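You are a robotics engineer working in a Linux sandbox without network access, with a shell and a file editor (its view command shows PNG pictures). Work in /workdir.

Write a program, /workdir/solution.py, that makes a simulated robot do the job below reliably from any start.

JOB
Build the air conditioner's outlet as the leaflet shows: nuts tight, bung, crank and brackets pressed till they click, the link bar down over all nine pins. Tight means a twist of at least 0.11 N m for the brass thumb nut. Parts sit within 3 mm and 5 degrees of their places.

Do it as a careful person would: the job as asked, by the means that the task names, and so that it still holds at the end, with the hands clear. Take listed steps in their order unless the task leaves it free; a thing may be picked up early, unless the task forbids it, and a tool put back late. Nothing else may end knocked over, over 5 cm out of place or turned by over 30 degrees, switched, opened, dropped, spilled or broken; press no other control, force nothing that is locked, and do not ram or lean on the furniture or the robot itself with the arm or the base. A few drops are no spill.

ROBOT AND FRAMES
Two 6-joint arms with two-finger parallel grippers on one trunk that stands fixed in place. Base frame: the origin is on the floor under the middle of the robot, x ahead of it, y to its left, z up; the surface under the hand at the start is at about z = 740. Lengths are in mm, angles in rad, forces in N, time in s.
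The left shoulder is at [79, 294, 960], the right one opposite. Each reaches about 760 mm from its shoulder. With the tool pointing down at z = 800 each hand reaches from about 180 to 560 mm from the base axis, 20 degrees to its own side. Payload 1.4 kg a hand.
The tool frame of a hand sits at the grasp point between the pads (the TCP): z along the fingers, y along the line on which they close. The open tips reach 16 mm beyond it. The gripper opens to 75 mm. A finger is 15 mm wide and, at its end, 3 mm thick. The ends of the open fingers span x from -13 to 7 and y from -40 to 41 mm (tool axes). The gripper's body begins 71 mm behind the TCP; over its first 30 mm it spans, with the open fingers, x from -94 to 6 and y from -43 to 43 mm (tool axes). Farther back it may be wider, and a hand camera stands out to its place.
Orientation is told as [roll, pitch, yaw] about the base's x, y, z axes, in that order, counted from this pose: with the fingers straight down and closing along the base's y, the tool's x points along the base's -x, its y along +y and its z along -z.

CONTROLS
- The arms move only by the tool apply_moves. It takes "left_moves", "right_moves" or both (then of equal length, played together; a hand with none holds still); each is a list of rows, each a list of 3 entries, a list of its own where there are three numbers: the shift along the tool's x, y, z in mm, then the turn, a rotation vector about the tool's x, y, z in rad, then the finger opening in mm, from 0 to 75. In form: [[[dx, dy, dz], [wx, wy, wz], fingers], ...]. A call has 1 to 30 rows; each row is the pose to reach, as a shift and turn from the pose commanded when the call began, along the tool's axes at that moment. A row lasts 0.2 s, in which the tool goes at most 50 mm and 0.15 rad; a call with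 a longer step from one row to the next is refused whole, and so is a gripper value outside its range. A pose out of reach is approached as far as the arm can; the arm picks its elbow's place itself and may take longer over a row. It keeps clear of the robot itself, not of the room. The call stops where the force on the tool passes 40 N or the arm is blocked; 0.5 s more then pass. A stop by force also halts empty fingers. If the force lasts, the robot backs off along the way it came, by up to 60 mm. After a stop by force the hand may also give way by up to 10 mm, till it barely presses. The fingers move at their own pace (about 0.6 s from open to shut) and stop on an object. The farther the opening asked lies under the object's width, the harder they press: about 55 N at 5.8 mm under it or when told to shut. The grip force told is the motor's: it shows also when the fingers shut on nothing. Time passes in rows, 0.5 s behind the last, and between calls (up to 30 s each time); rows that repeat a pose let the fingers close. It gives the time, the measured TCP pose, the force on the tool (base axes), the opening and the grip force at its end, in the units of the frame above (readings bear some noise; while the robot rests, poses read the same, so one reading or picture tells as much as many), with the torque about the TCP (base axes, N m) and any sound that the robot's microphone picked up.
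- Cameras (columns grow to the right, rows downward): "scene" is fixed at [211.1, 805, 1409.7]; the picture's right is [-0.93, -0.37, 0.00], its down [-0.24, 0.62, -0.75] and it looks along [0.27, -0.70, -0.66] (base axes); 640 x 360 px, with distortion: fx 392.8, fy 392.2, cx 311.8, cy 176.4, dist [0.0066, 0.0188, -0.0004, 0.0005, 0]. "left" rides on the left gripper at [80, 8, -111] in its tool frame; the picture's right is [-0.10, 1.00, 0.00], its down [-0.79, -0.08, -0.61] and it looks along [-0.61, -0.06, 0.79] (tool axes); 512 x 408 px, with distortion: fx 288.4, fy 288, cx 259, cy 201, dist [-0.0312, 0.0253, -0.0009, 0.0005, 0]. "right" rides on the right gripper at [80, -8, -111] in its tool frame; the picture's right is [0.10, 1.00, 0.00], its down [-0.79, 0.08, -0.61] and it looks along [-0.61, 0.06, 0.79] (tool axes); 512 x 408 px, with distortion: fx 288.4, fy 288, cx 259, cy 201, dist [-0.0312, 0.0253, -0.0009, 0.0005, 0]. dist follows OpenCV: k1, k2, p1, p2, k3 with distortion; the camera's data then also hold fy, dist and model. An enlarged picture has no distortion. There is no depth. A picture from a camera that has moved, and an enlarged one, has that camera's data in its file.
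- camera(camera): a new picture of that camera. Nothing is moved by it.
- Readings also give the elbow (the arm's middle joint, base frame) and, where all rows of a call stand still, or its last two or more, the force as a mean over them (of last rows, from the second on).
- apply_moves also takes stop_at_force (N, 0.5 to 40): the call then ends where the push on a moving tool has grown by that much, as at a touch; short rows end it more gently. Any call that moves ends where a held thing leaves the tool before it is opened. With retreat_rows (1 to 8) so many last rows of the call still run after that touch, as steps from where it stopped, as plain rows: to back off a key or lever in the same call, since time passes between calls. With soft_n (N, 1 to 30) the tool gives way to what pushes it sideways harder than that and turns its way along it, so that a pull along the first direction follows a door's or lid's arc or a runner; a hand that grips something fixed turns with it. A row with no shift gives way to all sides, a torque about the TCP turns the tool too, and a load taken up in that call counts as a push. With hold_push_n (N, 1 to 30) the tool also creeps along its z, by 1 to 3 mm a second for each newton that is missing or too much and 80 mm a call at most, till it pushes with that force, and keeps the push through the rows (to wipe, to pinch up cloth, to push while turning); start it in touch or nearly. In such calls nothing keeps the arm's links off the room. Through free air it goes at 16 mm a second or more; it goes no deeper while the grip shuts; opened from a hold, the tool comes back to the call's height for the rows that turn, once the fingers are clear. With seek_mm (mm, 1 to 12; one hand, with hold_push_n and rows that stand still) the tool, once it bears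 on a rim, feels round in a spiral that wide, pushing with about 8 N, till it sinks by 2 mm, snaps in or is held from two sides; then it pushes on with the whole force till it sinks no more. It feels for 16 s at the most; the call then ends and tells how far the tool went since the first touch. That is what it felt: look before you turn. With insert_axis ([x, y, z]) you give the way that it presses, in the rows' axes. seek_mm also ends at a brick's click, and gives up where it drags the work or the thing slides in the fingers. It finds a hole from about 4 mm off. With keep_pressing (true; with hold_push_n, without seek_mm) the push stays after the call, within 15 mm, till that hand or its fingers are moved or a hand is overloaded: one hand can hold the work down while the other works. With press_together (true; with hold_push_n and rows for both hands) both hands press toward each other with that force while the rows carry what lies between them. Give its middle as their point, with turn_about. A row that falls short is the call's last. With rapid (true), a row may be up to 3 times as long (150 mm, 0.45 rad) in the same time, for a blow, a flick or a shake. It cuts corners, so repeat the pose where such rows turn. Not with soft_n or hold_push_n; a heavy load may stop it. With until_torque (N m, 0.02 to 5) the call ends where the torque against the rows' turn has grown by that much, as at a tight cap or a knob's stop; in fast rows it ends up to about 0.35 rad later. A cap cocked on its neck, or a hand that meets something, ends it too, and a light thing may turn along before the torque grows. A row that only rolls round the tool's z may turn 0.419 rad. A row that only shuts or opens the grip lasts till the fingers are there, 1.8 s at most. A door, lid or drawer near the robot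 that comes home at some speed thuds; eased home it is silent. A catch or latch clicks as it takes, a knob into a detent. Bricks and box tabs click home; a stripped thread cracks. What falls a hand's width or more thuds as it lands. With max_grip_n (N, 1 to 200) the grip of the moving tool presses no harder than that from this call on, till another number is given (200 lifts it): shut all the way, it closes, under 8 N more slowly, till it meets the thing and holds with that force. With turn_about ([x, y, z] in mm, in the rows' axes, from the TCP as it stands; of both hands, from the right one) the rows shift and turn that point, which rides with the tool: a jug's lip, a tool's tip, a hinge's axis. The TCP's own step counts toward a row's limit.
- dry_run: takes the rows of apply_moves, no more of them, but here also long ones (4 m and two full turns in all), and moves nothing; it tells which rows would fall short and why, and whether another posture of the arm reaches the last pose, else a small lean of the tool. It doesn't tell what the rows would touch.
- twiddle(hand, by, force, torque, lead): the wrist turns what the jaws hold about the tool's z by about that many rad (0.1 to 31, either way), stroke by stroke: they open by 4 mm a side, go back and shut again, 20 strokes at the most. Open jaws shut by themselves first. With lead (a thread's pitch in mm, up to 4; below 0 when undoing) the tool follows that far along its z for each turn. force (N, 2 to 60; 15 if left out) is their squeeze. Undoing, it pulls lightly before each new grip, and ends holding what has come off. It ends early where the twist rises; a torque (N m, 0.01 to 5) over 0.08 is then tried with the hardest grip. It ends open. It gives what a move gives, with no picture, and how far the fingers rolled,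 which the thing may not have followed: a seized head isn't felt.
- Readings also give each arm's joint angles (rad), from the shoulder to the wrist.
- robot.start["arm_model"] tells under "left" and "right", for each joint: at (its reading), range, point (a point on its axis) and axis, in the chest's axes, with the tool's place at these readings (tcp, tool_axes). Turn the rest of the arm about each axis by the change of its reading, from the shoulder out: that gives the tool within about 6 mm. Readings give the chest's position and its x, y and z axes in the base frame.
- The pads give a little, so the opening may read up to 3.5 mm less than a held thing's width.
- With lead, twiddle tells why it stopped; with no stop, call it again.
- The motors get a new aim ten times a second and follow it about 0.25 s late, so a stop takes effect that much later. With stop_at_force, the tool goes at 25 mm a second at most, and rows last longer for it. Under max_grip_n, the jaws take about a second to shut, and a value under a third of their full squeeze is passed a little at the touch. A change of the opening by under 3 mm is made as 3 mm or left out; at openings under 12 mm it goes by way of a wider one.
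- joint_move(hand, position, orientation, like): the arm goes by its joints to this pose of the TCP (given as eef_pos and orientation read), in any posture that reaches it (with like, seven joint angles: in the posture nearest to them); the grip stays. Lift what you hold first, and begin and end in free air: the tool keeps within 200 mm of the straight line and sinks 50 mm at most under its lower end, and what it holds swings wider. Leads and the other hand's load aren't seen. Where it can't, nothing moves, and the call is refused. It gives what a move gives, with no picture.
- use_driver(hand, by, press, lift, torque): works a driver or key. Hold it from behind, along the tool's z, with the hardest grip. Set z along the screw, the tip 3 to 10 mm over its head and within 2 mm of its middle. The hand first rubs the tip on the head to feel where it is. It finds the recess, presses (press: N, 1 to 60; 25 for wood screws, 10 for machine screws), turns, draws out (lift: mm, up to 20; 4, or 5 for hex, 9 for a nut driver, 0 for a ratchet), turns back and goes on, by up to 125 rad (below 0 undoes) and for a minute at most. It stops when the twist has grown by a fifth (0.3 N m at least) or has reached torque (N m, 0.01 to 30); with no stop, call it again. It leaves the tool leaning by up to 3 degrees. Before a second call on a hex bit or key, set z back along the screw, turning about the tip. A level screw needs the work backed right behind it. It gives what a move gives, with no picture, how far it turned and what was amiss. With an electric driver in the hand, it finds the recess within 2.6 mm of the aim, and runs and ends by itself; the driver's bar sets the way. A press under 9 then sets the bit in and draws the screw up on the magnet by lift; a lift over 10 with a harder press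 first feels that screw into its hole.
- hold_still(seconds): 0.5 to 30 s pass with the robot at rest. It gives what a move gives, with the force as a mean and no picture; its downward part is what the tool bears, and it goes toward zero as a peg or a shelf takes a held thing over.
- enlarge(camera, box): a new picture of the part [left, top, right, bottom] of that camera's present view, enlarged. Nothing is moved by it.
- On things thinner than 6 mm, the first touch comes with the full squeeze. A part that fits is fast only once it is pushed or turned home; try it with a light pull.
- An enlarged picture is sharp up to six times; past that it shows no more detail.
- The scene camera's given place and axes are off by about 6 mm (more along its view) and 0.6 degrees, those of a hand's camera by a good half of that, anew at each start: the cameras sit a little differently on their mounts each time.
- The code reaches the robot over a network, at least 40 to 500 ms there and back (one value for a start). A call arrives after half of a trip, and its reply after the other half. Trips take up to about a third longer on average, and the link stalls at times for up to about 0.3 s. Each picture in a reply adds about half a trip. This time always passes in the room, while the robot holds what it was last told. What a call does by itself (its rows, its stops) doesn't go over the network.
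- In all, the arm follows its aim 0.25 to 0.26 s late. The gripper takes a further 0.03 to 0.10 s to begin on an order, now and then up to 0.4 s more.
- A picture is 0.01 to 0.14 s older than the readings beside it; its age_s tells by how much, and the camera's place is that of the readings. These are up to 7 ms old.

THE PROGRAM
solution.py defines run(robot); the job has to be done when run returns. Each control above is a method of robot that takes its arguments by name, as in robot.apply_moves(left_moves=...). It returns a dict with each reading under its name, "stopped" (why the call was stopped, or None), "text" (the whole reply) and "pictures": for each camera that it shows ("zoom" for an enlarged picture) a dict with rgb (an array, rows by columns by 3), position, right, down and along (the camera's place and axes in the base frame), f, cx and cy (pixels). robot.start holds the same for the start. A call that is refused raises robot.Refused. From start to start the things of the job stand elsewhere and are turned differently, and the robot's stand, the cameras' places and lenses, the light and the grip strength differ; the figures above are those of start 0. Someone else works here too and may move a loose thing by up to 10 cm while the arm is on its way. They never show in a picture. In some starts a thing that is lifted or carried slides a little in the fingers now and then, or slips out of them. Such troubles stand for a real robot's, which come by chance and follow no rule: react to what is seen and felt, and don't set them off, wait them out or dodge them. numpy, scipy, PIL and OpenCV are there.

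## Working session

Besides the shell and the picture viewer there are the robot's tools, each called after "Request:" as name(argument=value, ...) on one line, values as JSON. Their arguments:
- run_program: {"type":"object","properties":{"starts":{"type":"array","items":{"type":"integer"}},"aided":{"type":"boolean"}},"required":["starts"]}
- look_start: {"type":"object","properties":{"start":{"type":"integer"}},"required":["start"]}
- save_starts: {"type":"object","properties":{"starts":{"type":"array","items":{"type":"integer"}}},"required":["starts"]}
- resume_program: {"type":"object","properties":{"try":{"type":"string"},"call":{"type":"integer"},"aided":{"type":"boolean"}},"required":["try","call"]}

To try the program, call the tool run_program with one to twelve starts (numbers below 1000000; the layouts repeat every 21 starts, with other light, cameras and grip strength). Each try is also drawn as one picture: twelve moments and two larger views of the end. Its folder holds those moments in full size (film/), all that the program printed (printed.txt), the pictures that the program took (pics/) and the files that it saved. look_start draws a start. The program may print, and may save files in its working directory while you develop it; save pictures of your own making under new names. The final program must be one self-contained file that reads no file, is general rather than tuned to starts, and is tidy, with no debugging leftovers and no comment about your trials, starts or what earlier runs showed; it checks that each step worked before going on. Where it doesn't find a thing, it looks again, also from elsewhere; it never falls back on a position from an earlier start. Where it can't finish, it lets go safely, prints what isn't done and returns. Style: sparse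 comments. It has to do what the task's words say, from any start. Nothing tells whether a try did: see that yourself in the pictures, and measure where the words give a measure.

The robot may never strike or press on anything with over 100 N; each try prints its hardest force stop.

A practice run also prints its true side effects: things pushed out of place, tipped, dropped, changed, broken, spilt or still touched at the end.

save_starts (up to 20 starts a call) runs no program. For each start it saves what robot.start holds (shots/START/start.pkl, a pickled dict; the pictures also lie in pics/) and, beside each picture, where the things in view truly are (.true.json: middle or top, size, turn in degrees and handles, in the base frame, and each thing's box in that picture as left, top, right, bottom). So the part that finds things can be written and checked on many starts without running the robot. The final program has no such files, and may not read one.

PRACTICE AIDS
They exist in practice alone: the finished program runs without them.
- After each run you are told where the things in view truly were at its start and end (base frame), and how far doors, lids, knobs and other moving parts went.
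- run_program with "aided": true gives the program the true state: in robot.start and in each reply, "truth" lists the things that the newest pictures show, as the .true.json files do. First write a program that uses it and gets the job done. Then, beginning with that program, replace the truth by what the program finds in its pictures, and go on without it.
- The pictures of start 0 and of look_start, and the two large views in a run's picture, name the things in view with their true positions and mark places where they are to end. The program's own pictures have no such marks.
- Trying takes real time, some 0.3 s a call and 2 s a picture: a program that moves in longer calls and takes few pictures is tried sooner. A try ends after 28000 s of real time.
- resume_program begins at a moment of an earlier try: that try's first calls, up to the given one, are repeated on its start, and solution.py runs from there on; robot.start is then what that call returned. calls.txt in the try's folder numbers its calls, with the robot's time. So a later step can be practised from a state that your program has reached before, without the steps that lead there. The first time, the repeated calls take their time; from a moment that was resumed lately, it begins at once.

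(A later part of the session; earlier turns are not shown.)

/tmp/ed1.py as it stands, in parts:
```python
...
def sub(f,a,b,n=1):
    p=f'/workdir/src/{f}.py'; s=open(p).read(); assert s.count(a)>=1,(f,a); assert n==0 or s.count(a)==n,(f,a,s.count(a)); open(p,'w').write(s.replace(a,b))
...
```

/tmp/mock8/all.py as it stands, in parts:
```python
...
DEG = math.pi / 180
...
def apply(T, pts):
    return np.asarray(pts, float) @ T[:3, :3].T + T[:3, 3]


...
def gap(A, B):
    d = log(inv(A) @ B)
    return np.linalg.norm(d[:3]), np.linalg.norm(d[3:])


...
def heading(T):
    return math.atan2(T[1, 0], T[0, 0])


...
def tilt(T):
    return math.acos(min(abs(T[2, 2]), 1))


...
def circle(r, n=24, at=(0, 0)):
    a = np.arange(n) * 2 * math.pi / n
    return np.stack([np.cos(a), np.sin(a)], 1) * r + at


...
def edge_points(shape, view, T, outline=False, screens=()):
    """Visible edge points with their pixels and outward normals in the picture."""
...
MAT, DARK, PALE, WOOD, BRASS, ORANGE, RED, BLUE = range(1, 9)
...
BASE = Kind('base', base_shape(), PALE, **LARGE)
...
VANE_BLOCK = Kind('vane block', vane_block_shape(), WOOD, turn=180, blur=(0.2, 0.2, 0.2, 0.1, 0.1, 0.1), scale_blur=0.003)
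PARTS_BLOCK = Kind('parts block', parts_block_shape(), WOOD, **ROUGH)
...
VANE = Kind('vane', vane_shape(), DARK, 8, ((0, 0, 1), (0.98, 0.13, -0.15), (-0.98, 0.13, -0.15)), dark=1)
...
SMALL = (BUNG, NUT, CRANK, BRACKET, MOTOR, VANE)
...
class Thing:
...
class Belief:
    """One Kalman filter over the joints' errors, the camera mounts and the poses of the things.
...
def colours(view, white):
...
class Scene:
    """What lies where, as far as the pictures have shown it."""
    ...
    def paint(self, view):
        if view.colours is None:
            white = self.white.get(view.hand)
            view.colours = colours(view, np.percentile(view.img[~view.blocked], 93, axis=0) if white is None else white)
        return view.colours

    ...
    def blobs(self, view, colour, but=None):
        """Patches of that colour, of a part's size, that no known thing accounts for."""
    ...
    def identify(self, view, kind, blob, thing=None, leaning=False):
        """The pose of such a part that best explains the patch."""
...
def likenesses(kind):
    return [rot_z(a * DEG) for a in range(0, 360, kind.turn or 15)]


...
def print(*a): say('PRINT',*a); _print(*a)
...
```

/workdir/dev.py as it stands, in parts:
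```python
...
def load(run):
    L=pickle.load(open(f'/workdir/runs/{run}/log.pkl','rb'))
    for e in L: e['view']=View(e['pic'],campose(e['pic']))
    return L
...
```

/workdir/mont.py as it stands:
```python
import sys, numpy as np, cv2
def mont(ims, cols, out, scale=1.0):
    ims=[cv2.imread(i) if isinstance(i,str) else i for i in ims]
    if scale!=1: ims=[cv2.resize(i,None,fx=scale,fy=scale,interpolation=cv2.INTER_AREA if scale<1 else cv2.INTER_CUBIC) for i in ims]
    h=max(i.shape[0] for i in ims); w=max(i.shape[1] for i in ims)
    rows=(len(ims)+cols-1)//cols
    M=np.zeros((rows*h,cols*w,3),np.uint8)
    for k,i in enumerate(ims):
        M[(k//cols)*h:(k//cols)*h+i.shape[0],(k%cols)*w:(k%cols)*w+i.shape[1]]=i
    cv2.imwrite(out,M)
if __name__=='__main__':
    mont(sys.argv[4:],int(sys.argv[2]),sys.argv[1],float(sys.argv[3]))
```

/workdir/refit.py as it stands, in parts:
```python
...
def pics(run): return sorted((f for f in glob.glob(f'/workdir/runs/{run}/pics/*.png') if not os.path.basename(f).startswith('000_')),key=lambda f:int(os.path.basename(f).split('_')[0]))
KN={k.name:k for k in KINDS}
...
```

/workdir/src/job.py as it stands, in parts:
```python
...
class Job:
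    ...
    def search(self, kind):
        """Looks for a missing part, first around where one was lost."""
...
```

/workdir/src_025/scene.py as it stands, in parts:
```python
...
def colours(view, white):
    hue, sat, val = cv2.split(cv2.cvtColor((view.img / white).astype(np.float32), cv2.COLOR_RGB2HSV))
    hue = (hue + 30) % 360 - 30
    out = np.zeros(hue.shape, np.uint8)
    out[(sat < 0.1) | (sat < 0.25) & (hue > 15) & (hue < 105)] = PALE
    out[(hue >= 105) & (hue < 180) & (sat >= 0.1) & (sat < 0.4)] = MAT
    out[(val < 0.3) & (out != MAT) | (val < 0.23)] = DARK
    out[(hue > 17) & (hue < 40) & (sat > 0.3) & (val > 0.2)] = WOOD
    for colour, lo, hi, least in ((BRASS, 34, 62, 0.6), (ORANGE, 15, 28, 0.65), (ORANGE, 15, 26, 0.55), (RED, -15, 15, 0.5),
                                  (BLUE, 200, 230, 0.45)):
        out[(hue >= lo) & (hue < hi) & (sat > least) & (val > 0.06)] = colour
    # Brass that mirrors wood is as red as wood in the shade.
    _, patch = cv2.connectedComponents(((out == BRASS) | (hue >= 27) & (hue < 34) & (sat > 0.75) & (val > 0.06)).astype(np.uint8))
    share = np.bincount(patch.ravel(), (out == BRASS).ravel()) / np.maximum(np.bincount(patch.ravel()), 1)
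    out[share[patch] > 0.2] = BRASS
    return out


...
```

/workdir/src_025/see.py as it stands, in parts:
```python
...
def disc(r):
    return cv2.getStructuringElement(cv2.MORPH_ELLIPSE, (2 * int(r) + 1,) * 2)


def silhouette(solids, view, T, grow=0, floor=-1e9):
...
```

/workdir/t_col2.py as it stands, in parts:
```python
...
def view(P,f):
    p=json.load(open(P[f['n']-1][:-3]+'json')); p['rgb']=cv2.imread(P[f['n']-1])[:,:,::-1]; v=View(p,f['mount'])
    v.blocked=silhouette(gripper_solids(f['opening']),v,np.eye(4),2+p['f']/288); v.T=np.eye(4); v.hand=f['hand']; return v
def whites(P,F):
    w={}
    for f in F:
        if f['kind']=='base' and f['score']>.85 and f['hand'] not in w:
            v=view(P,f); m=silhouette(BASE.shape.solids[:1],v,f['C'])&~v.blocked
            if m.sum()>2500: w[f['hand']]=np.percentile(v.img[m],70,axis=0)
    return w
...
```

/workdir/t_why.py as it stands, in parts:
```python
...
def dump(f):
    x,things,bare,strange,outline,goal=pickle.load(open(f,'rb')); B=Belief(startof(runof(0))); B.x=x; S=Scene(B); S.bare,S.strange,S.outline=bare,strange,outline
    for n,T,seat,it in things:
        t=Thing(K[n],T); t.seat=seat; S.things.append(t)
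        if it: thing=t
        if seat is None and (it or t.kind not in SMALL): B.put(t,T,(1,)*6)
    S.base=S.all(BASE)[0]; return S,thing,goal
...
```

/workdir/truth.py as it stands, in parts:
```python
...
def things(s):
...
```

View /workdir/v/a.jpg

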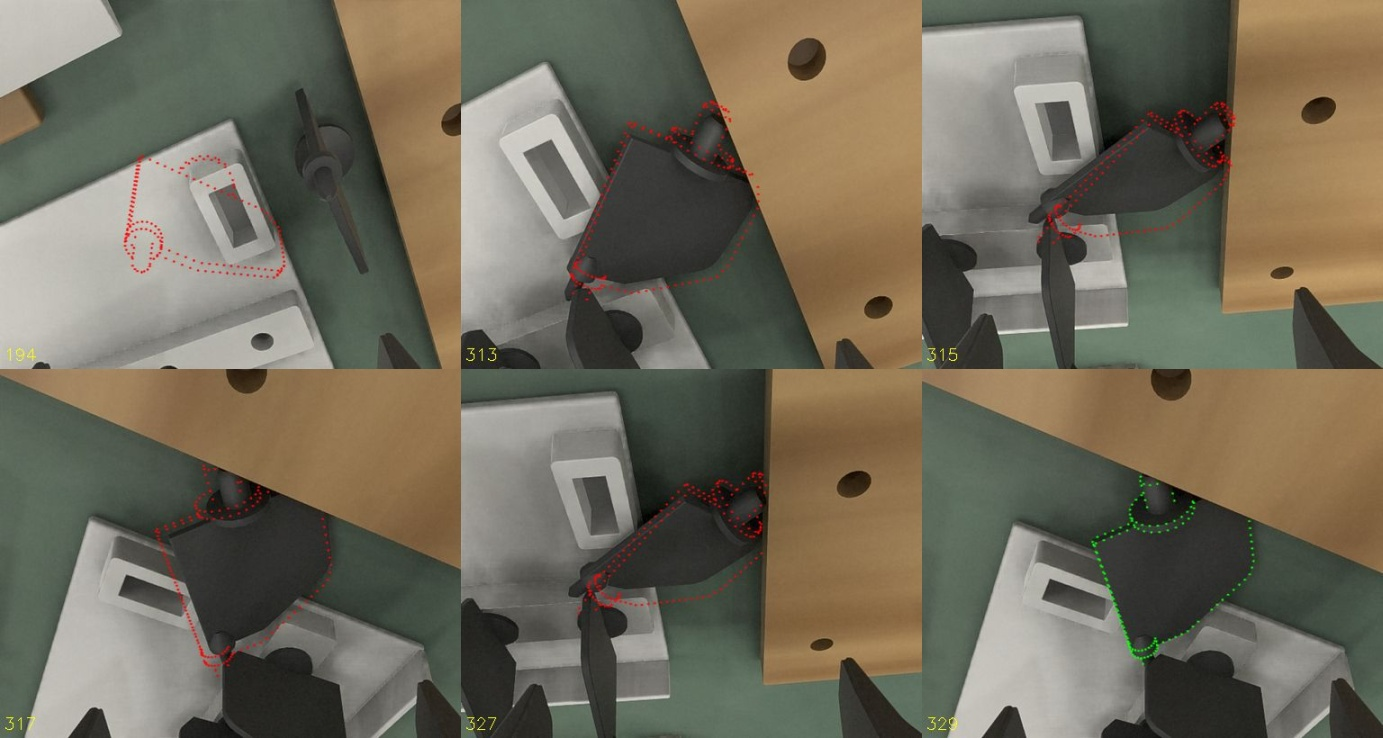

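```bash
cd /workdir; cat t_col2.py | head -40; cat dev.py | head -30; cat t_scene.py | head -40; sed -n '21,48p' runs/025_start20/out.txt | cut -c1-90
```

```text
from refit import *
runs=[os.path.basename(r) for r in sorted(glob.glob('runs/02[34]_*'))]
def view(P,f):
    p=json.load(open(P[f['n']-1][:-3]+'json')); p['rgb']=cv2.imread(P[f['n']-1])[:,:,::-1]; v=View(p,f['mount'])
    v.blocked=silhouette(gripper_solids(f['opening']),v,np.eye(4),2+p['f']/288); v.T=np.eye(4); v.hand=f['hand']; return v
def whites(P,F):
    w={}
    for f in F:
        if f['kind']=='base' and f['score']>.85 and f['hand'] not in w:
            v=view(P,f); m=silhouette(BASE.shape.solids[:1],v,f['C'])&~v.blocked
            if m.sum()>2500: w[f['hand']]=np.percentile(v.img[m],70,axis=0)
    return w
if __name__=='__main__':
  out={}
  for run in runs:
    F=pickle.load(open(f'runs/{run}/fits.pkl','rb')); P=pics(run); W=whites(P,F); cnt={}
    for f in F:
        k=KN[f['kind']]
        if k in SMALL+(PARTS_BLOCK,VANE_BLOCK) and f['score']>.7 and f['hand'] in W and f['amount']>40 and cnt.get((k,f['held']),0)<6:
            cnt[k,f['held']]=cnt.get((k,f['held']),0)+1
            v=view(P,f); m=silhouette(k.shape.solids,v,f['C'])&~v.blocked
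            for n,T in f['screens']:
                if n in KN and KN[n] in SMALL: m&=~silhouette(KN[n].shape.solids,v,T,4)
            m=cv2.erode(m.astype(np.uint8),disc(4))>0
            if m.sum()<200: continue
            hsv=cv2.cvtColor((v.img/W[f['hand']]).astype(np.float32),cv2.COLOR_RGB2HSV); c=colours(v,W[f['hand']])
            out.setdefault(k.name,[]).append((run,f['n'],hsv[m][::max(m.sum()//400,1)],(c[m]==k.colour).mean()))
  pickle.dump(out,open('v/col.pkl','wb'))
  for k,L in out.items():
    a=np.vstack([l[2] for l in L]); a[:,0]=(a[:,0]+30)%360-30
    print(k,len(L),'share',np.percentile([l[3] for l in L],[2,10,30,50]),'H',np.percentile(a[:,0],[1,5,25,50,75,95,99]).round(),'S',np.percentile(a[:,1],[1,5,50,95,99]),'V',np.percentile(a[:,2],[1,5,50,95,99]))
import pickle,sys,glob,json,os
from mont import mont
for _f in ['kin','see']+[m for m in ['parts','belief','scene','plan'] if os.path.exists(f'/workdir/src/{m}.py')]: exec(open(f'/workdir/src/{_f}.py').read())
np.set_printoptions(precision=2,suppress=True,linewidth=170)
def campose(P): return pose(P['position'], Rotation.from_matrix(np.array([P['right'],P['down'],P['along']]).T).as_matrix())
def load(run):
    L=pickle.load(open(f'/workdir/runs/{run}/log.pkl','rb'))
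    for e in L: e['view']=View(e['pic'],campose(e['pic']))
    return L
def draw(view,items,k=2,outline=False,gain=1.0,crop=None):
    im=view.raw[:,:,::-1]
    if gain!=1: im=(255*(im/255.)**(1/gain)).astype(np.uint8)
    im=cv2.resize(im,None,fx=k,fy=k,interpolation=cv2.INTER_CUBIC)
    for i,(s,T) in enumerate(items):
        _,uv,n,_,c=edge_points(s,view,T,outline)
        for p in uv: cv2.circle(im,tuple(np.round(((p+.5)*k-.5)*8).astype(int)),6,[(0,0,255),(0,255,0),(255,0,255),(0,255,255)][i%4],-1,cv2.LINE_AA,3)
    if crop is not None: im=im[int(crop[1]*k):int(crop[3]*k),int(crop[0]*k):int(crop[2]*k)]
    return im
def grid(view,box=None,k=3,step=10,gain=1.0):
    if box is None: box=(0,0,view.w,view.h)
    im=view.raw[box[1]:box[3],box[0]:box[2],::-1]
    if gain!=1: im=(255*(im/255.)**(1/gain)).astype(np.uint8)
    im=cv2.resize(im,None,fx=k,fy=k,interpolation=cv2.INTER_CUBIC)
    for x in range(-(-box[0]//step)*step,box[2],step):
        for y in range(-(-box[1]//step)*step,box[3],step):
            p=(int((x-box[0]+.5)*k),int((y-box[1]+.5)*k)); big=x%(5*step)==0 and y%(5*step)==0
            cv2.circle(im,p,2 if big else 1,(0,0,255),-1)
            if big: cv2.putText(im,f'{x},{y}',(p[0]+3,p[1]-3),0,0.4,(0,255,255),1)
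    return im
def ortho(view,T,x0,x1,y0,y1,k=4,step=10,gain=1.0):
from off import *
NAME={'air outlet base':BASE,'vane':VANE,'swing motor':MOTOR,'link bar':BAR,'louvre':LOUVRE,'drain bung':BUNG,'brass thumb nut':NUT,'louvre bracket':BRACKET,'crank':CRANK}
def survey(s):
    run=runof(s); L=prep(run); B=Belief(startof(run))
    for h in SIDE: B.match_fingers(h,[e['view'] for e in L if e['hand']==h and e['name'] in('g75','gz75')])
    V=[e['view'] for e in L if e['name'] in('base','survey')]
    for v in V: block_view(B,v); v.T=B.camera(v)
    S=Scene(B); S.study(V); return S,V
def overlay(S,V):
    im=mosaic(V)
    for t in S.things:
        for r in t.kind.shape.solids:
            p=apply(t.T,np.vstack(r)); cv2.polylines(im,[cv2.convexHull(np.int32(np.column_stack([640-p[:,1],850-p[:,0]])))],True,(0,0,255),1)
    cv2.polylines(im,[np.int32(np.column_stack([640-S.outline[:,1],850-S.outline[:,0]]))],True,(0,255,255),1)
    return im
def one(s):
    t0=time.time(); S,V=survey(s); out=[]
    if S.base is None: return f'{s} no base'
    th=things(s); tb=[t for t in th if t['name']=='air outlet base'][0]; off=np.array(tb['centre'])-S.base.middle(); off[2]=0
    for k in KINDS:
        if len(S.all(k))<k.count: out.append(f'MISSING {k.name} {k.count-len(S.all(k))}')
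    for t in th:
        k=NAME.get(t['name'])
        if k and S.all(k):
            m=min(S.all(k),key=lambda x:np.linalg.norm(x.middle()+off-t['centre'])); e=m.middle()+off-t['centre']; tilt=math.acos(min(1,m.T[2,2]))/DEG
            dy=wrap(heading(m.T)/DEG-t['yaw'],k.turn) if k.turn and t['tilt']<10 else 0
            if np.linalg.norm(e)>7 or abs(tilt-t['tilt'])>15 or abs(dy)>12: out.append(f"{k.name}@{t['centre']} e{e.round()} tilt {tilt:.0f} dy {dy:.0f} w{m.worth:.2f}")
    pickle.dump([(t.kind.name,t.T) for t in S.things]+[('bare',S.bare),('outline',S.outline),('strange',S.strange)],open(f'v/scene{s}.pkl','wb')); cv2.imwrite(f'v/scene{s}.jpg',overlay(S,V))
    return f'{s} {time.time()-t0:.0f}s off {off[:2].round()} '+' '.join('%s%.2f'%(k.name[0]+k.name[-1],min(t.worth for t in S.all(k))) for k in KINDS if S.all(k))+' | '+'; '.join(out)
if __name__=='__main__':
    from multiprocessing import Pool
    cv2.setNumThreads(1)
    for r in Pool(2).imap(one,[int(a) for a in sys.argv[1:]] or range(20)): print(r,flush=True)
  73 c38       trim [ 0.1  0.1 -0.1] 0.2
  76 c40       trim [ 0.1 -0.6  0.3] 0.3
  80 c42       trim [ 0.7 -0.3 -0.2] 0.2
  84 c44       trim [-2.   0.6 -0.2] 0.2
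  92 c46       trim [-0.3  0.  -0. ] 0.3
  95 c48       trim [-1.2  1.1 -0. ] 0.4
  98 c50       trim [-1.1 -0.9  1.2] 0.1
  98 c51   thing base [529.5  95.3 739.7] y-90 t0 w0.95
  98 c51   thing louvre [401.4 104.4 760.1] y87 t1 w0.94
  98 c51   thing link bar [328.2 108.1 759. ] y-93 t1 w0.90
  98 c51   thing vane block [452.9 385.5 740.1] y-0 t0 w0.87
  98 c51   thing parts block [ 448.2 -183.3  740.1] y-2 t0 w0.90
  98 c51   thing rack [374.5 105.8 740. ] y87 t0 w0.93
  98 c51   thing leaflet [695.5  83.3 745.2] y-86 t1 w0.94
  98 c51   thing vane [315.5 516.8 740.1] y-85 t0 w1.55
  98 c51   thing vane [628.7 495.4 740.5] y-88 t1 w1.46
  98 c51   thing vane [623.3 289.6 740.1] y-4 t0 w1.45
  98 c51   thing vane [305.5 319.2 740.5] y-98 t0 w1.44
  98 c51   thing vane [416.7 488.4 740.1] y77 t0 w1.44
  98 c51   thing vane [682.3 430.4 740.2] y-11 t0 w1.39
  98 c51   thing vane [410.7 365.9 754.8] y-88 t2 w1.34
  98 c51   thing motor [ 472.6 -313.3  739.9] y85 t0 w1.44
  98 c51   thing bracket [643.3  -4.  745.9] y-154 t90 w1.30
  98 c51   thing bracket [ 615.2 -181.8  745.7] y-160 t90 w1.30
  98 c51   thing nut [ 374.4 -242.8  739.9] y-0 t0 w1.38
  98 c51   thing nut [ 322.9 -114.8  739.6] y-0 t0 w1.35
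  98 c51   thing crank [249.8 -15.2 746.3] y-146 t90 w1.36
  98 c51   thing bung [ 614.8 -226.9  740.1] y0 t0 w1.46
```

```bash
cd /workdir; cat > t_id.py <<'E'
from t_col2 import *
import re
run=sys.argv[1]; kind=KN[sys.argv[2]]; ns=[int(a) for a in sys.argv[3:]]
F=pickle.load(open(f'runs/{run}/fits.pkl','rb')); P=pics(run); W=whites(P,F)
st=pickle.load(open('shots/0/start.pkl','rb')); ims=[]
for n in ns:
    S=Scene(Belief(st)); S.white=W
    f=[f for f in F if f['n']==n][-1]; v=view(P,f); v.T=f['cam']; v.load=None
    S.belief.camera=lambda v:v.T
    for k in (BASE,VANE_BLOCK,PARTS_BLOCK):
        g=[g for g in F if g['kind']==k.name and g['good'] and g['n']<=n]
        if g: S.things.append(Thing(k,g[-1]['cam']@g[-1]['C']))
    S.base=S.things[0]
    for nm,T in f['screens']:
        if nm in KN and KN[nm] in SMALL: S.things.append(Thing(KN[nm],v.T@T))
    bl=S.blobs(v,kind.colour); print(n,'cam',v.T[:3,3],'blobs',[(b.p.round(),int(b.patch.sum()*b.mm**2)) for b in bl])
    im=v.raw[:,:,::-1].copy(); im[S.paint(v)==kind.colour,2]=140
    for b in bl:
        for lean in (False,True):
            r=S.identify(v,kind,b,None,lean)
            if r:
                print('  ',lean,r.T[:3,3],'y%.0f t%.0f w%.2f s%.2f'%(heading(r.T)/DEG,tilt(r.T)/DEG,r.worth,r.score))
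                for p in edge_points(kind.shape,v,r.T)[1][::2]: cv2.circle(im,tuple(np.round(p).astype(int)),0,(0,255,255*lean),-1)
            else: print('   none')
    ims.append(im)
ims+=[ims[0]*0]*(-len(ims)%3); cv2.imwrite('v/a.jpg',np.vstack([np.hstack(ims[i:i+3]) for i in range(0,len(ims),3)]))
E
python t_id.py 025_start20 vane 194 196 198 200 195 199
```

```text
194 cam [395.41 332.09 942.61] blobs []
196 cam [414.85 356.84 943.09] blobs [(array([482., 326., 775.]), 1121)]
   False [518.94 319.62 750.9 ] y-160 t81 w0.53 s0.15
   True [508.79 324.16 776.44] y158 t58 w0.56 s0.19
198 cam [465.72 409.94 924.92] blobs [(array([487., 329., 775.]), 1509), (array([433., 295., 775.]), 534)]
   none
   none
   none
   True [421.66 282.68 742.41] y40 t26 w0.54 s0.18
200 cam [424.62 256.22 955.64] blobs [(array([482., 319., 775.]), 1354), (array([483., 288., 775.]), 70)]
   False [488.88 323.68 740.22] y-99 t1 w0.69 s0.25
   True [485.71 325.82 742.41] y-97 t5 w0.74 s0.33
   none
   none
195 cam [414.87 356.72 943.07] blobs [(array([484., 328., 775.]), 1152), (array([438., -54., 775.]), 253)]
   False [483.38 323.13 739.97] y11 t1 w0.69 s0.21
   True [519.79 322.04 763.46] y-110 t80 w0.77 s0.33
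   none
   True [ 398.37 -111.11  751.76] y-88 t87 w0.95 s0.76
199 cam [424.61 256.16 955.65] blobs [(array([420., 352., 775.]), 129), (array([426., 450., 775.]), 91), (array([648., 202., 775.]), 136), (array([571., 757., 775.]), 114)]
   none
   none
   none
   none
   none
   none
   none
   noneTraceback (most recent call last):
  File "/workdir/t_id.py", line 26, in <module>
    ims+=[ims[0]*0]*(-len(ims)%3); cv2.imwrite('v/a.jpg',np.vstack([np.hstack(ims[i:i+3]) for i in range(0,len(ims),3)]))
                                                                    ~~~~~~~~~^^^^^^^^^^^^
    return _nx.concatenate(arrs, 1, dtype=dtype, casting=casting)
           ~~~~~~~~~~~~~~~^^^^^^^^^^^^^^^^^^^^^^^^^^^^^^^^^^^^^^^
ValueError: all the input array dimensions except for the concatenation axis must match exactly, but along dimension 0, the array at index 0 has size 410 and the array at index 1 has size 408
```

View /workdir/v/a.jpg

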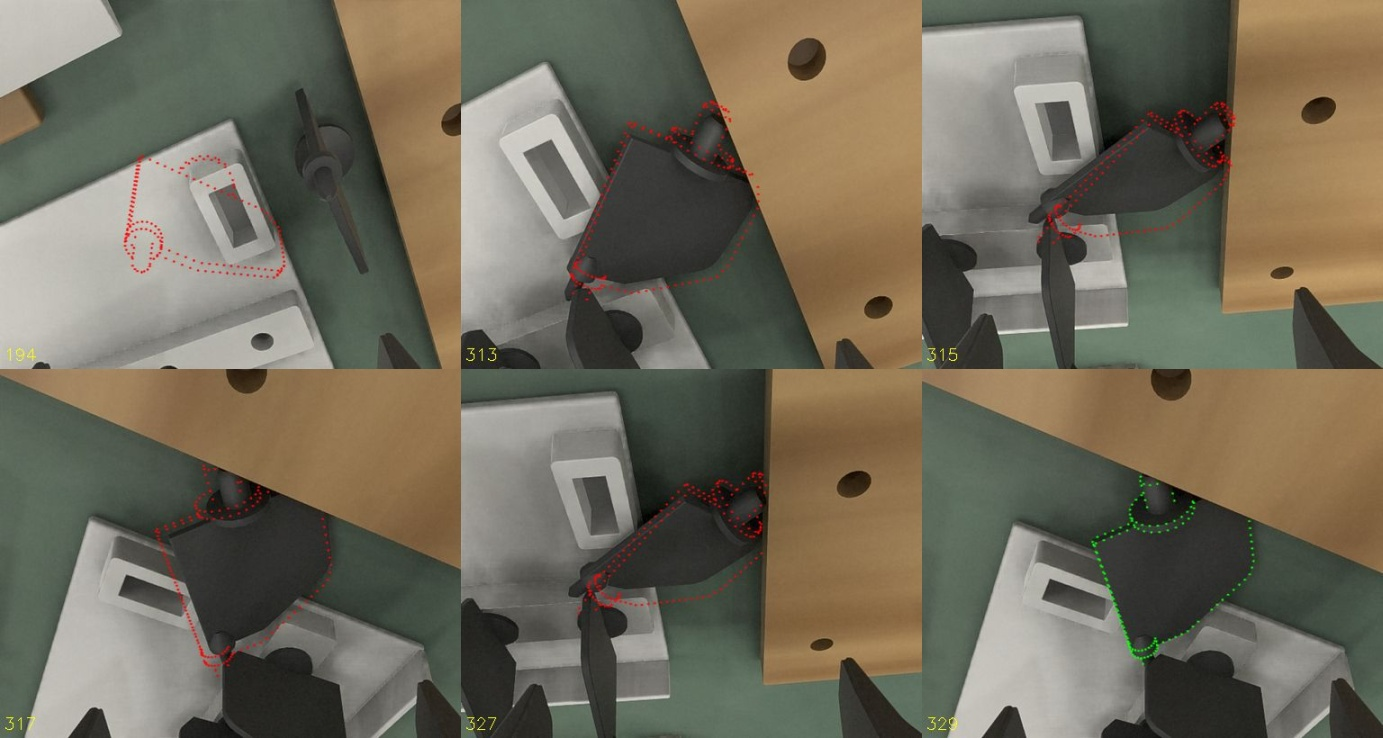

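```bash
cd /workdir; sed -i 's/    ims.append(im)/    ims.append(cv2.resize(im,(440,350)))/' t_id.py; python t_id.py 025_start20 vane 194 196 198 200 195 199 >/dev/null
```

```text
(no output)
```

View /workdir/v/a.jpg

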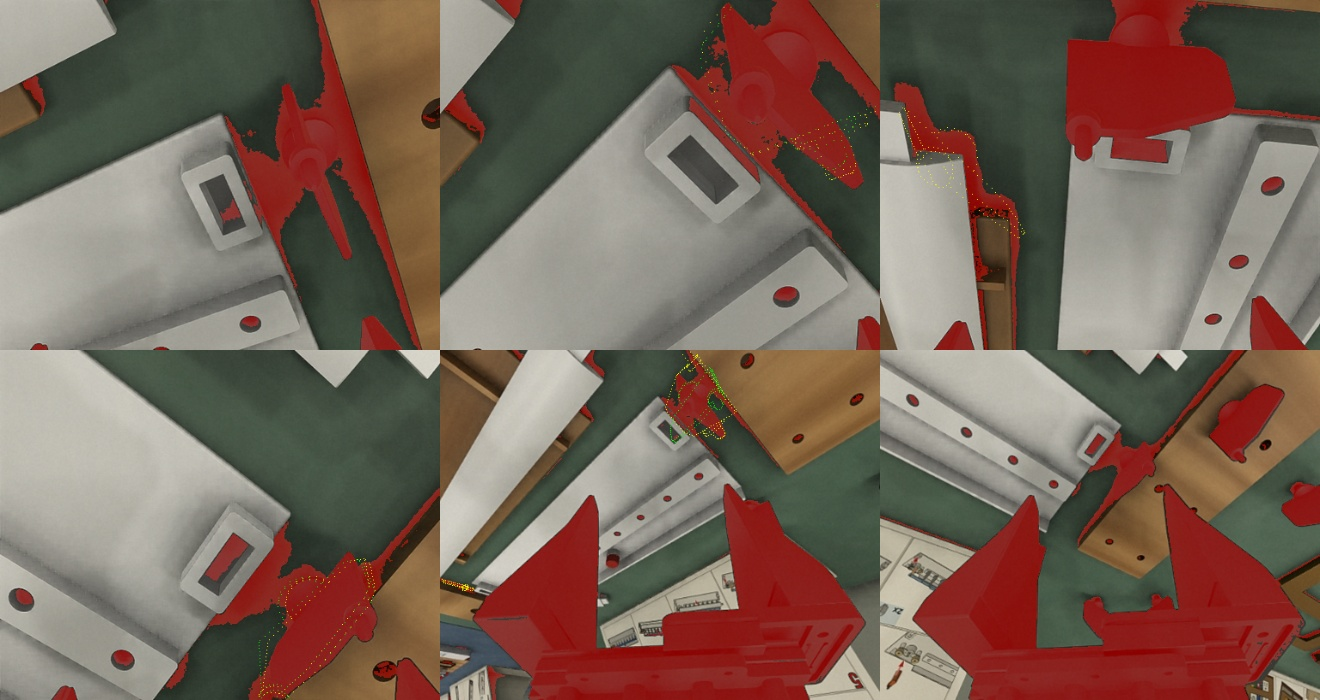

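```bash
cd /workdir; sed -n 1,62p src/see.py | grep -n "img\|raw" ; cat > t_dark.py <<'E'
from t_col2 import *
def one(run):
    try: F=pickle.load(open(f'runs/{run}/fits.pkl','rb'))
    except: return
    P=pics(run); W=whites(P,F); A={h:[[],[],[]] for h in W}; c=0
    for f in F:
        if f['kind']=='vane' and f['score']>.78 and f['hand'] in W and f['amount']>60 and not f['held'] and (f['cam']@f['C'])[2,3]<742 and c<24:
            c+=1; v=view(P,f); m=silhouette(VANE.shape.solids,v,f['C'])
            im=cv2.GaussianBlur((v.img/W[f['hand']]).astype(np.float32),(0,0),1.0); g=(im[...,1]-(im[...,0]+im[...,2])/2)/(im[...,1]+.02); val=im.max(2)
            ins=(cv2.erode(m.astype(np.uint8),disc(3))>0)&~v.blocked; out=(cv2.dilate(m.astype(np.uint8),disc(40))>0)&~(cv2.dilate(m.astype(np.uint8),disc(5))>0)&~v.blocked
            col=colours(v,W[f['hand']]); a=A[f['hand']]
            for i,k in enumerate((ins,out&(col==DARK),out&(col==MAT))): a[i].append(np.column_stack([g[k],val[k]])[::7])
    s=''
    for h,a in A.items():
        if len(a[0])>2:
            a=[np.vstack(x) for x in a]; pc=lambda x,p:np.percentile(x,p).round(2) if len(x) else None
            s+=f"{run[4:]:8} {h[0]} vane g{pc(a[0][:,0],[50,95,99.5])} v{pc(a[0][:,1],[5,50,95])} shadow{len(a[1])*100//len(a[0])}% g{pc(a[1][:,0],[10,30,50,90])} mat g{pc(a[2][:,0],[1,50])} v{pc(a[2][:,1],[50])}\n"
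    return s
from multiprocessing import Pool
cv2.setNumThreads(1)
print(''.join(s for s in Pool(2).map(one,[os.path.basename(r) for r in sorted(glob.glob('runs/02[45]_*'))]) if s))
E
python t_dark.py
```

```text
9:        img = np.ascontiguousarray(picture['rgb'])
15:                                                 img.shape[1::-1], cv2.CV_32FC1)
16:            img = cv2.remap(img, mx, my, cv2.INTER_CUBIC, borderMode=cv2.BORDER_REPLICATE)
17:        self.raw = img
18:        self.img = cv2.GaussianBlur(img.astype(np.float32), (0, 0), 0.8)
19:        self.h, self.w = img.shape[:2]
27:            gx, gy = (cv2.Sobel(self.img, cv2.CV_32F, *d, scale=1 / 8) for d in ((1, 0), (0, 1)))
55:def sample(img, uv):
57:    return cv2.remap(img, uv[..., 0], uv[..., 1], cv2.INTER_LINEAR, borderMode=cv2.BORDER_REPLICATE)
start21  l vane g[0.03 0.07 0.13] v[0.12 0.16 0.21] shadow1% g[0.06 0.11 0.14 0.17] mat g[0.13 0.16] v[0.52]
start26  l vane g[0.04 0.09 0.14] v[0.1  0.17 0.29] shadow3% g[0.08 0.16 0.17 0.19] mat g[0.12 0.17] v[0.44]
start26  r vane g[0.04 0.13 0.17] v[0.09 0.14 0.39] shadow11% g[0.02 0.1  0.16 0.19] mat g[0.12 0.16] v[0.41]
start27  r vane g[0.03 0.08 0.13] v[0.06 0.1  0.24] shadow20% g[0.07 0.14 0.15 0.17] mat g[0.14 0.16] v[0.4]
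start27  l vane g[0.02 0.07 0.15] v[0.07 0.12 0.18] shadow6% g[0.01 0.08 0.14 0.17] mat g[0.13 0.16] v[0.38]
start30  l vane g[0.01 0.05 0.13] v[0.13 0.17 0.26] shadow1% g[0.01 0.04 0.08 0.16] mat g[0.13 0.16] v[0.45]
start34  l vane g[0.04 0.11 0.17] v[0.07 0.12 0.22] shadow11% g[0.01 0.05 0.12 0.19] mat g[0.13 0.17] v[0.4]
start36  l vane g[0.01 0.07 0.14] v[0.06 0.12 0.19] shadow9% g[-0.01  0.03  0.13  0.17] mat g[0.12 0.16] v[0.43]
start37  l vane g[0.03 0.06 0.14] v[0.12 0.16 0.25] shadow1% g[0.09 0.1  0.12 0.14] mat g[0.14 0.16] v[0.43]
start39  l vane g[0.01 0.06 0.12] v[0.09 0.14 0.23] shadow6% g[0.08 0.13 0.14 0.16] mat g[0.11 0.15] v[0.42]
start10  r vane g[0.04 0.11 0.14] v[0.06 0.1  0.3 ] shadow18% g[0.11 0.15 0.16 0.17] mat g[0.11 0.14] v[0.41]
start10  l vane g[0.02 0.06 0.13] v[0.1  0.13 0.22] shadow6% g[0.06 0.13 0.15 0.17] mat g[0.11 0.15] v[0.39]
start11  l vane g[0.01 0.06 0.13] v[0.07 0.12 0.23] shadow7% g[0.06 0.14 0.15 0.17] mat g[0.13 0.16] v[0.37]
start14  l vane g[0.02 0.06 0.13] v[0.1  0.16 0.23] shadow4% g[0.13 0.16 0.17 0.19] mat g[0.12 0.16] v[0.46]
start14  r vane g[0.03 0.08 0.15] v[0.06 0.11 0.24] shadow64% g[0.06 0.15 0.16 0.18] mat g[0.12 0.16] v[0.31]
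start17  l vane g[0.03 0.08 0.14] v[0.09 0.15 0.25] shadow10% g[0.08 0.14 0.16 0.17] mat g[0.11 0.16] v[0.39]
start19  l vane g[0.03 0.08 0.14] v[0.07 0.11 0.18] shadow13% g[0.13 0.15 0.16 0.17] mat g[0.13 0.16] v[0.36]
start2   r vane g[0.04 0.1  0.15] v[0.06 0.12 0.22] shadow23% g[0.05 0.11 0.15 0.17] mat g[0.13 0.16] v[0.37]
start2   l vane g[0.03 0.08 0.16] v[0.09 0.13 0.22] shadow1% g[-0.    0.01  0.04  0.16] mat g[0.13 0.17] v[0.54]
start20  l vane g[0.03 0.08 0.14] v[0.06 0.14 0.21] shadow5% g[0.02 0.14 0.15 0.17] mat g[0.14 0.17] v[0.44]
start3   l vane g[0.02 0.07 0.15] v[0.07 0.11 0.18] shadow16% g[0.03 0.14 0.16 0.18] mat g[0.13 0.16] v[0.36]
start4   r vane g[0.02 0.06 0.11] v[0.09 0.15 0.18] shadow7% g[-0.01  0.01  0.04  0.15] mat g[0.13 0.16] v[0.39]
start4   l vane g[0.03 0.08 0.15] v[0.07 0.14 0.23] shadow23% g[0.04 0.06 0.15 0.18] mat g[0.13 0.16] v[0.39]
start7   r vane g[0.01 0.06 0.16] v[0.07 0.12 0.21] shadow12% g[-0.01  0.01  0.02  0.16] mat g[0.13 0.16] v[0.37]
start7   l vane g[0.02 0.08 0.12] v[0.08 0.14 0.21] shadow17% g[0.08 0.15 0.16 0.18] mat g[0.11 0.16] v[0.35]
```

```bash
cd /workdir; cat /tmp/ed1.py; python - <<'E'
exec(open('/tmp/ed1.py').read())
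sub('scene',"""    out[(val < 0.3) & (out != MAT) | (val < 0.23)] = DARK
    out[(hue > 17) & (hue < 40) & (sat > 0.3) & (val > 0.2)] = WOOD
""","""    out[val < 0.3] = DARK
    # Mat and wood keep their tint in the shade.
    red, green, blue = cv2.split(cv2.GaussianBlur((view.img / white).astype(np.float32), (0, 0), 1.0))
    out[(val < 0.3) & (green - (red + blue) / 2 > 0.112 * (green + 0.02))] = MAT
    out[(hue > 17) & (hue < 40) & (sat > 0.3) & (val > 0.2) | (val < 0.3) & (red - blue > 0.35 * (red + 0.02))] = WOOD
""")
E
python t_id.py 025_start20 vane 194 196 198 200 195 313
```

```text
import re
def sub(f,a,b,n=1):
    p=f'/workdir/src/{f}.py'; s=open(p).read(); assert s.count(a)>=1,(f,a); assert n==0 or s.count(a)==n,(f,a,s.count(a)); open(p,'w').write(s.replace(a,b))
def cut(f,a,b,new=''):
    p=f'/workdir/src/{f}.py'; s=open(p).read(); i=s.index(a); j=s.index(b,i); open(p,'w').write(s[:i]+new+s[j:])
194 cam [395.41 332.09 942.61] blobs [(array([479., 327., 775.]), 435)]
   False [486.83 325.62 740.46] y91 t0 w1.19 s0.67
   True [486.69 325.63 740.79] y91 t0 w1.18 s0.67
196 cam [414.85 356.84 943.09] blobs [(array([483., 327., 775.]), 652), (array([481., 311., 775.]), 101)]
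   False [476.66 329.84 739.86] y-94 t0 w0.62 s0.12
   True [475.74 333.51 756.43] y80 t2 w0.69 s0.15
   none
   none
198 cam [465.72 409.94 924.92] blobs [(array([486., 328., 775.]), 1410)]
   False [486.52 286.98 750.49] y-126 t82 w0.78 s0.30
   True [496.36 288.67 752.3 ] y45 t81 w0.75 s0.22
200 cam [424.62 256.22 955.64] blobs [(array([483., 288., 775.]), 70), (array([484., 325., 775.]), 871)]
   none
   none
   False [486.36 324.96 741.43] y92 t4 w1.04 s0.43
   True [485.24 324.29 743.67] y93 t5 w1.04 s0.40
195 cam [414.87 356.72 943.07] blobs [(array([481., 329., 775.]), 766), (array([483., 311., 775.]), 103)]
   False [484.53 326.3  739.92] y90 t2 w1.03 s0.46
   True [488.32 324.98 739.61] y91 t5 w1.11 s0.58
   none
   none
313 cam [431.45 356.15 920.79] blobs [(array([500., 321., 775.]), 1333)]
   False [497.55 338.77 750.53] y-9 t82 w0.95 s0.16
   True [494.8  337.6  751.87] y34 t88 w1.13 s0.41
```

View /workdir/v/a.jpg

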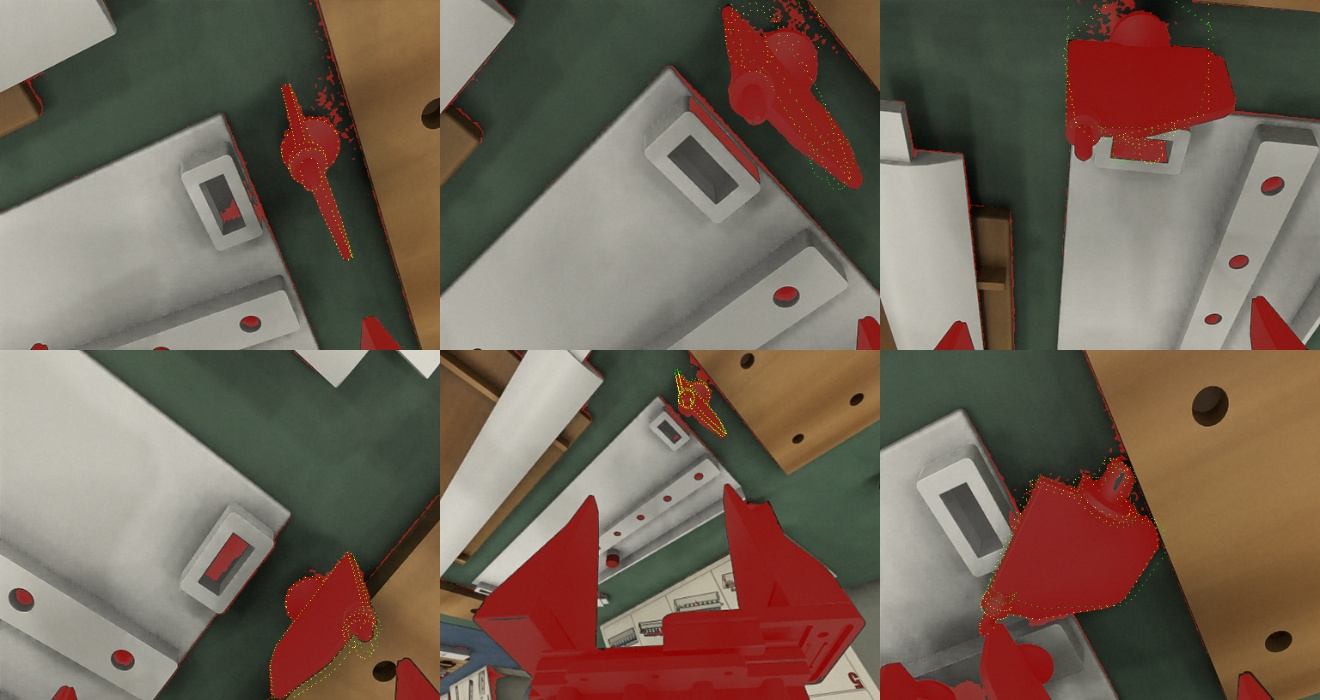

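```bash
cd /workdir; cat > t_bench.py <<'E'
from t_col2 import *
import re,time
st=pickle.load(open('shots/0/start.pkl','rb'))
def cases(run):
    try: F=pickle.load(open(f'runs/{run}/fits.pkl','rb'))
    except: return []
    P=pics(run); W=whites(P,F); L=open(f'runs/{run}/out.txt').read().split('\n'); out=[]; cnt={}
    for a,b in zip(L,L[1:]):
        m=re.search(r' v(\d+) see (\w+) ([\d.]+)/',a)
        if m and 'examine' in b and 'True' in b and float(m[3])>.7:
            f=[f for f in F if f['n']==int(m[1]) and f['kind']==m[2]][-1]; cnt[m[2]]=cnt.get(m[2],0)+1
            if f['hand'] not in W or cnt[m[2]]>5: continue
            T=f['cam']@f['C']; boards=[]
            for k in (BASE,VANE_BLOCK,PARTS_BLOCK):
                g=[g for g in F if g['kind']==k.name and g['good'] and g['n']<=f['n']] or [g for g in F if g['kind']==k.name and g['good']][:1]
                if g: boards.append((k.name,g[-1]['cam']@g[-1]['C']))
            out.append((run,P[f['n']-1],f,W,T,boards))
    return out
def test(c):
    run,pic,f,W,T,boards=c; kind=KN[f['kind']]
    S=Scene(Belief(st)); S.white=W; v=view({f['n']-1:pic},f); v.T=f['cam']; v.load=None; S.belief.camera=lambda v:v.T
    S.things=[Thing(KN[k],t) for k,t in boards]+[Thing(KN[nm],v.T@t) for nm,t in f['screens'] if nm in KN and KN[nm] in SMALL]; S.base=S.things[0]
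    t0=time.time(); bl=[b for b in S.blobs(v,kind.colour) if np.linalg.norm((b.p-apply(T,kind.middle))[:2])<kind.radius+25]
    res=[]
    for lean in (False,True):
        r=[r for r in (S.identify(v,kind,b,None,lean) for b in bl) if r]
        if not r: res.append((0,0)); continue
        r=max(r,key=lambda r:r.worth); ang=min(np.arccos(np.clip(r.T[:3,2]@T[:3,2],-1,1)) if not kind.turn else gap(r.T@S_,T)[1] for S_ in likenesses(kind))
        res.append((int(np.linalg.norm(apply(r.T,kind.middle)-apply(T,kind.middle))<5+3*lean and ang<(12+5*lean)*DEG) or -1,r.worth))
    return run,f['n'],kind.name,res,time.time()-t0
if __name__=='__main__':
    from multiprocessing import Pool
    cv2.setNumThreads(1)
    if not os.path.exists('v/bench.pkl'): pickle.dump(sum(Pool(2).map(cases,[os.path.basename(r) for r in sorted(glob.glob('runs/02[45]_*'))]),[]),open('v/bench.pkl','wb'))
    C=[c for c in pickle.load(open('v/bench.pkl','rb')) if len(sys.argv)<2 or c[2]['kind'] in sys.argv[1:]]
    R=Pool(2).map(test,C)
    for k in SMALL:
        r=[x for x in R if x[2]==k.name]
        if r:
            a=np.array([x[3] for x in r]); print(k.name,len(r),'t%.1f'%np.mean([x[4] for x in r]),*['| right %d none %d wrong %d (w>1.25: %d) w %s'%((a[:,i,0]==1).sum(),(a[:,i,0]==0).sum(),(a[:,i,0]==-1).sum(),((a[:,i,0]==-1)&(a[:,i,1]>1.25)).sum(),np.percentile(a[a[:,i,0]==1,i,1],[5,50]).round(2)) for i in (0,1)])
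            print('   ',' '.join('%s:%d(%.2f)'%(x[0][2:].replace('start',''),x[1],x[3][0][1]) for x in r if x[3][0][0]!=1))
E
time python t_bench.py
```

```text
bung 46 t0.3 | right 44 none 2 wrong 0 (w>1.25: 0) w [1.46 1.52] | right 41 none 2 wrong 3 (w>1.25: 3) w [1.48 1.52]
    4_21:61(0.00) 5_20:44(0.00)
nut 52 t0.3 | right 44 none 0 wrong 8 (w>1.25: 8) w [1.4  1.48] | right 41 none 0 wrong 11 (w>1.25: 10) w [1.4  1.47]
    4_29:93(1.46) 4_29:95(1.47) 4_29:97(1.48) 4_29:99(1.48) 4_33:123(1.48) 4_33:125(1.49) 4_33:127(1.49) 4_33:129(1.48)
crank 58 t0.7 | right 55 none 0 wrong 3 (w>1.25: 0) w [1.34 1.42] | right 56 none 0 wrong 2 (w>1.25: 2) w [1.34 1.42]
    5_11:167(1.16) 5_11:177(1.21) 5_14:168(1.15)
bracket 48 t0.5 | right 40 none 5 wrong 3 (w>1.25: 0) w [1.26 1.44] | right 34 none 5 wrong 9 (w>1.25: 1) w [1.32 1.45]
    4_21:396(0.00) 4_30:295(0.00) 4_30:321(0.63) 4_34:351(0.00) 4_36:384(0.88) 5_10:324(0.00) 5_19:394(0.00) 5_4:388(0.90)
motor 24 t0.3 | right 19 none 3 wrong 2 (w>1.25: 0) w [0.98 1.44] | right 17 none 3 wrong 4 (w>1.25: 1) w [1.26 1.44]
    4_27:40(0.96) 4_30:40(0.69) 4_33:49(0.00) 4_34:66(0.00) 5_3:66(0.00)
vane 90 t0.5 | right 80 none 5 wrong 5 (w>1.25: 1) w [1.   1.33] | right 81 none 5 wrong 4 (w>1.25: 1) w [1.03 1.33]
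    4_27:176(0.77) 4_27:244(0.00) 4_37:255(1.38) 4_37:257(0.98) 4_39:165(0.00) 5_11:249(0.87) 5_14:249(0.49) 5_17:236(0.00) 5_4:222(0.00) 5_7:195(0.00)
real	1m22.136s
user	2m33.271s
sys	0m1.638s
```

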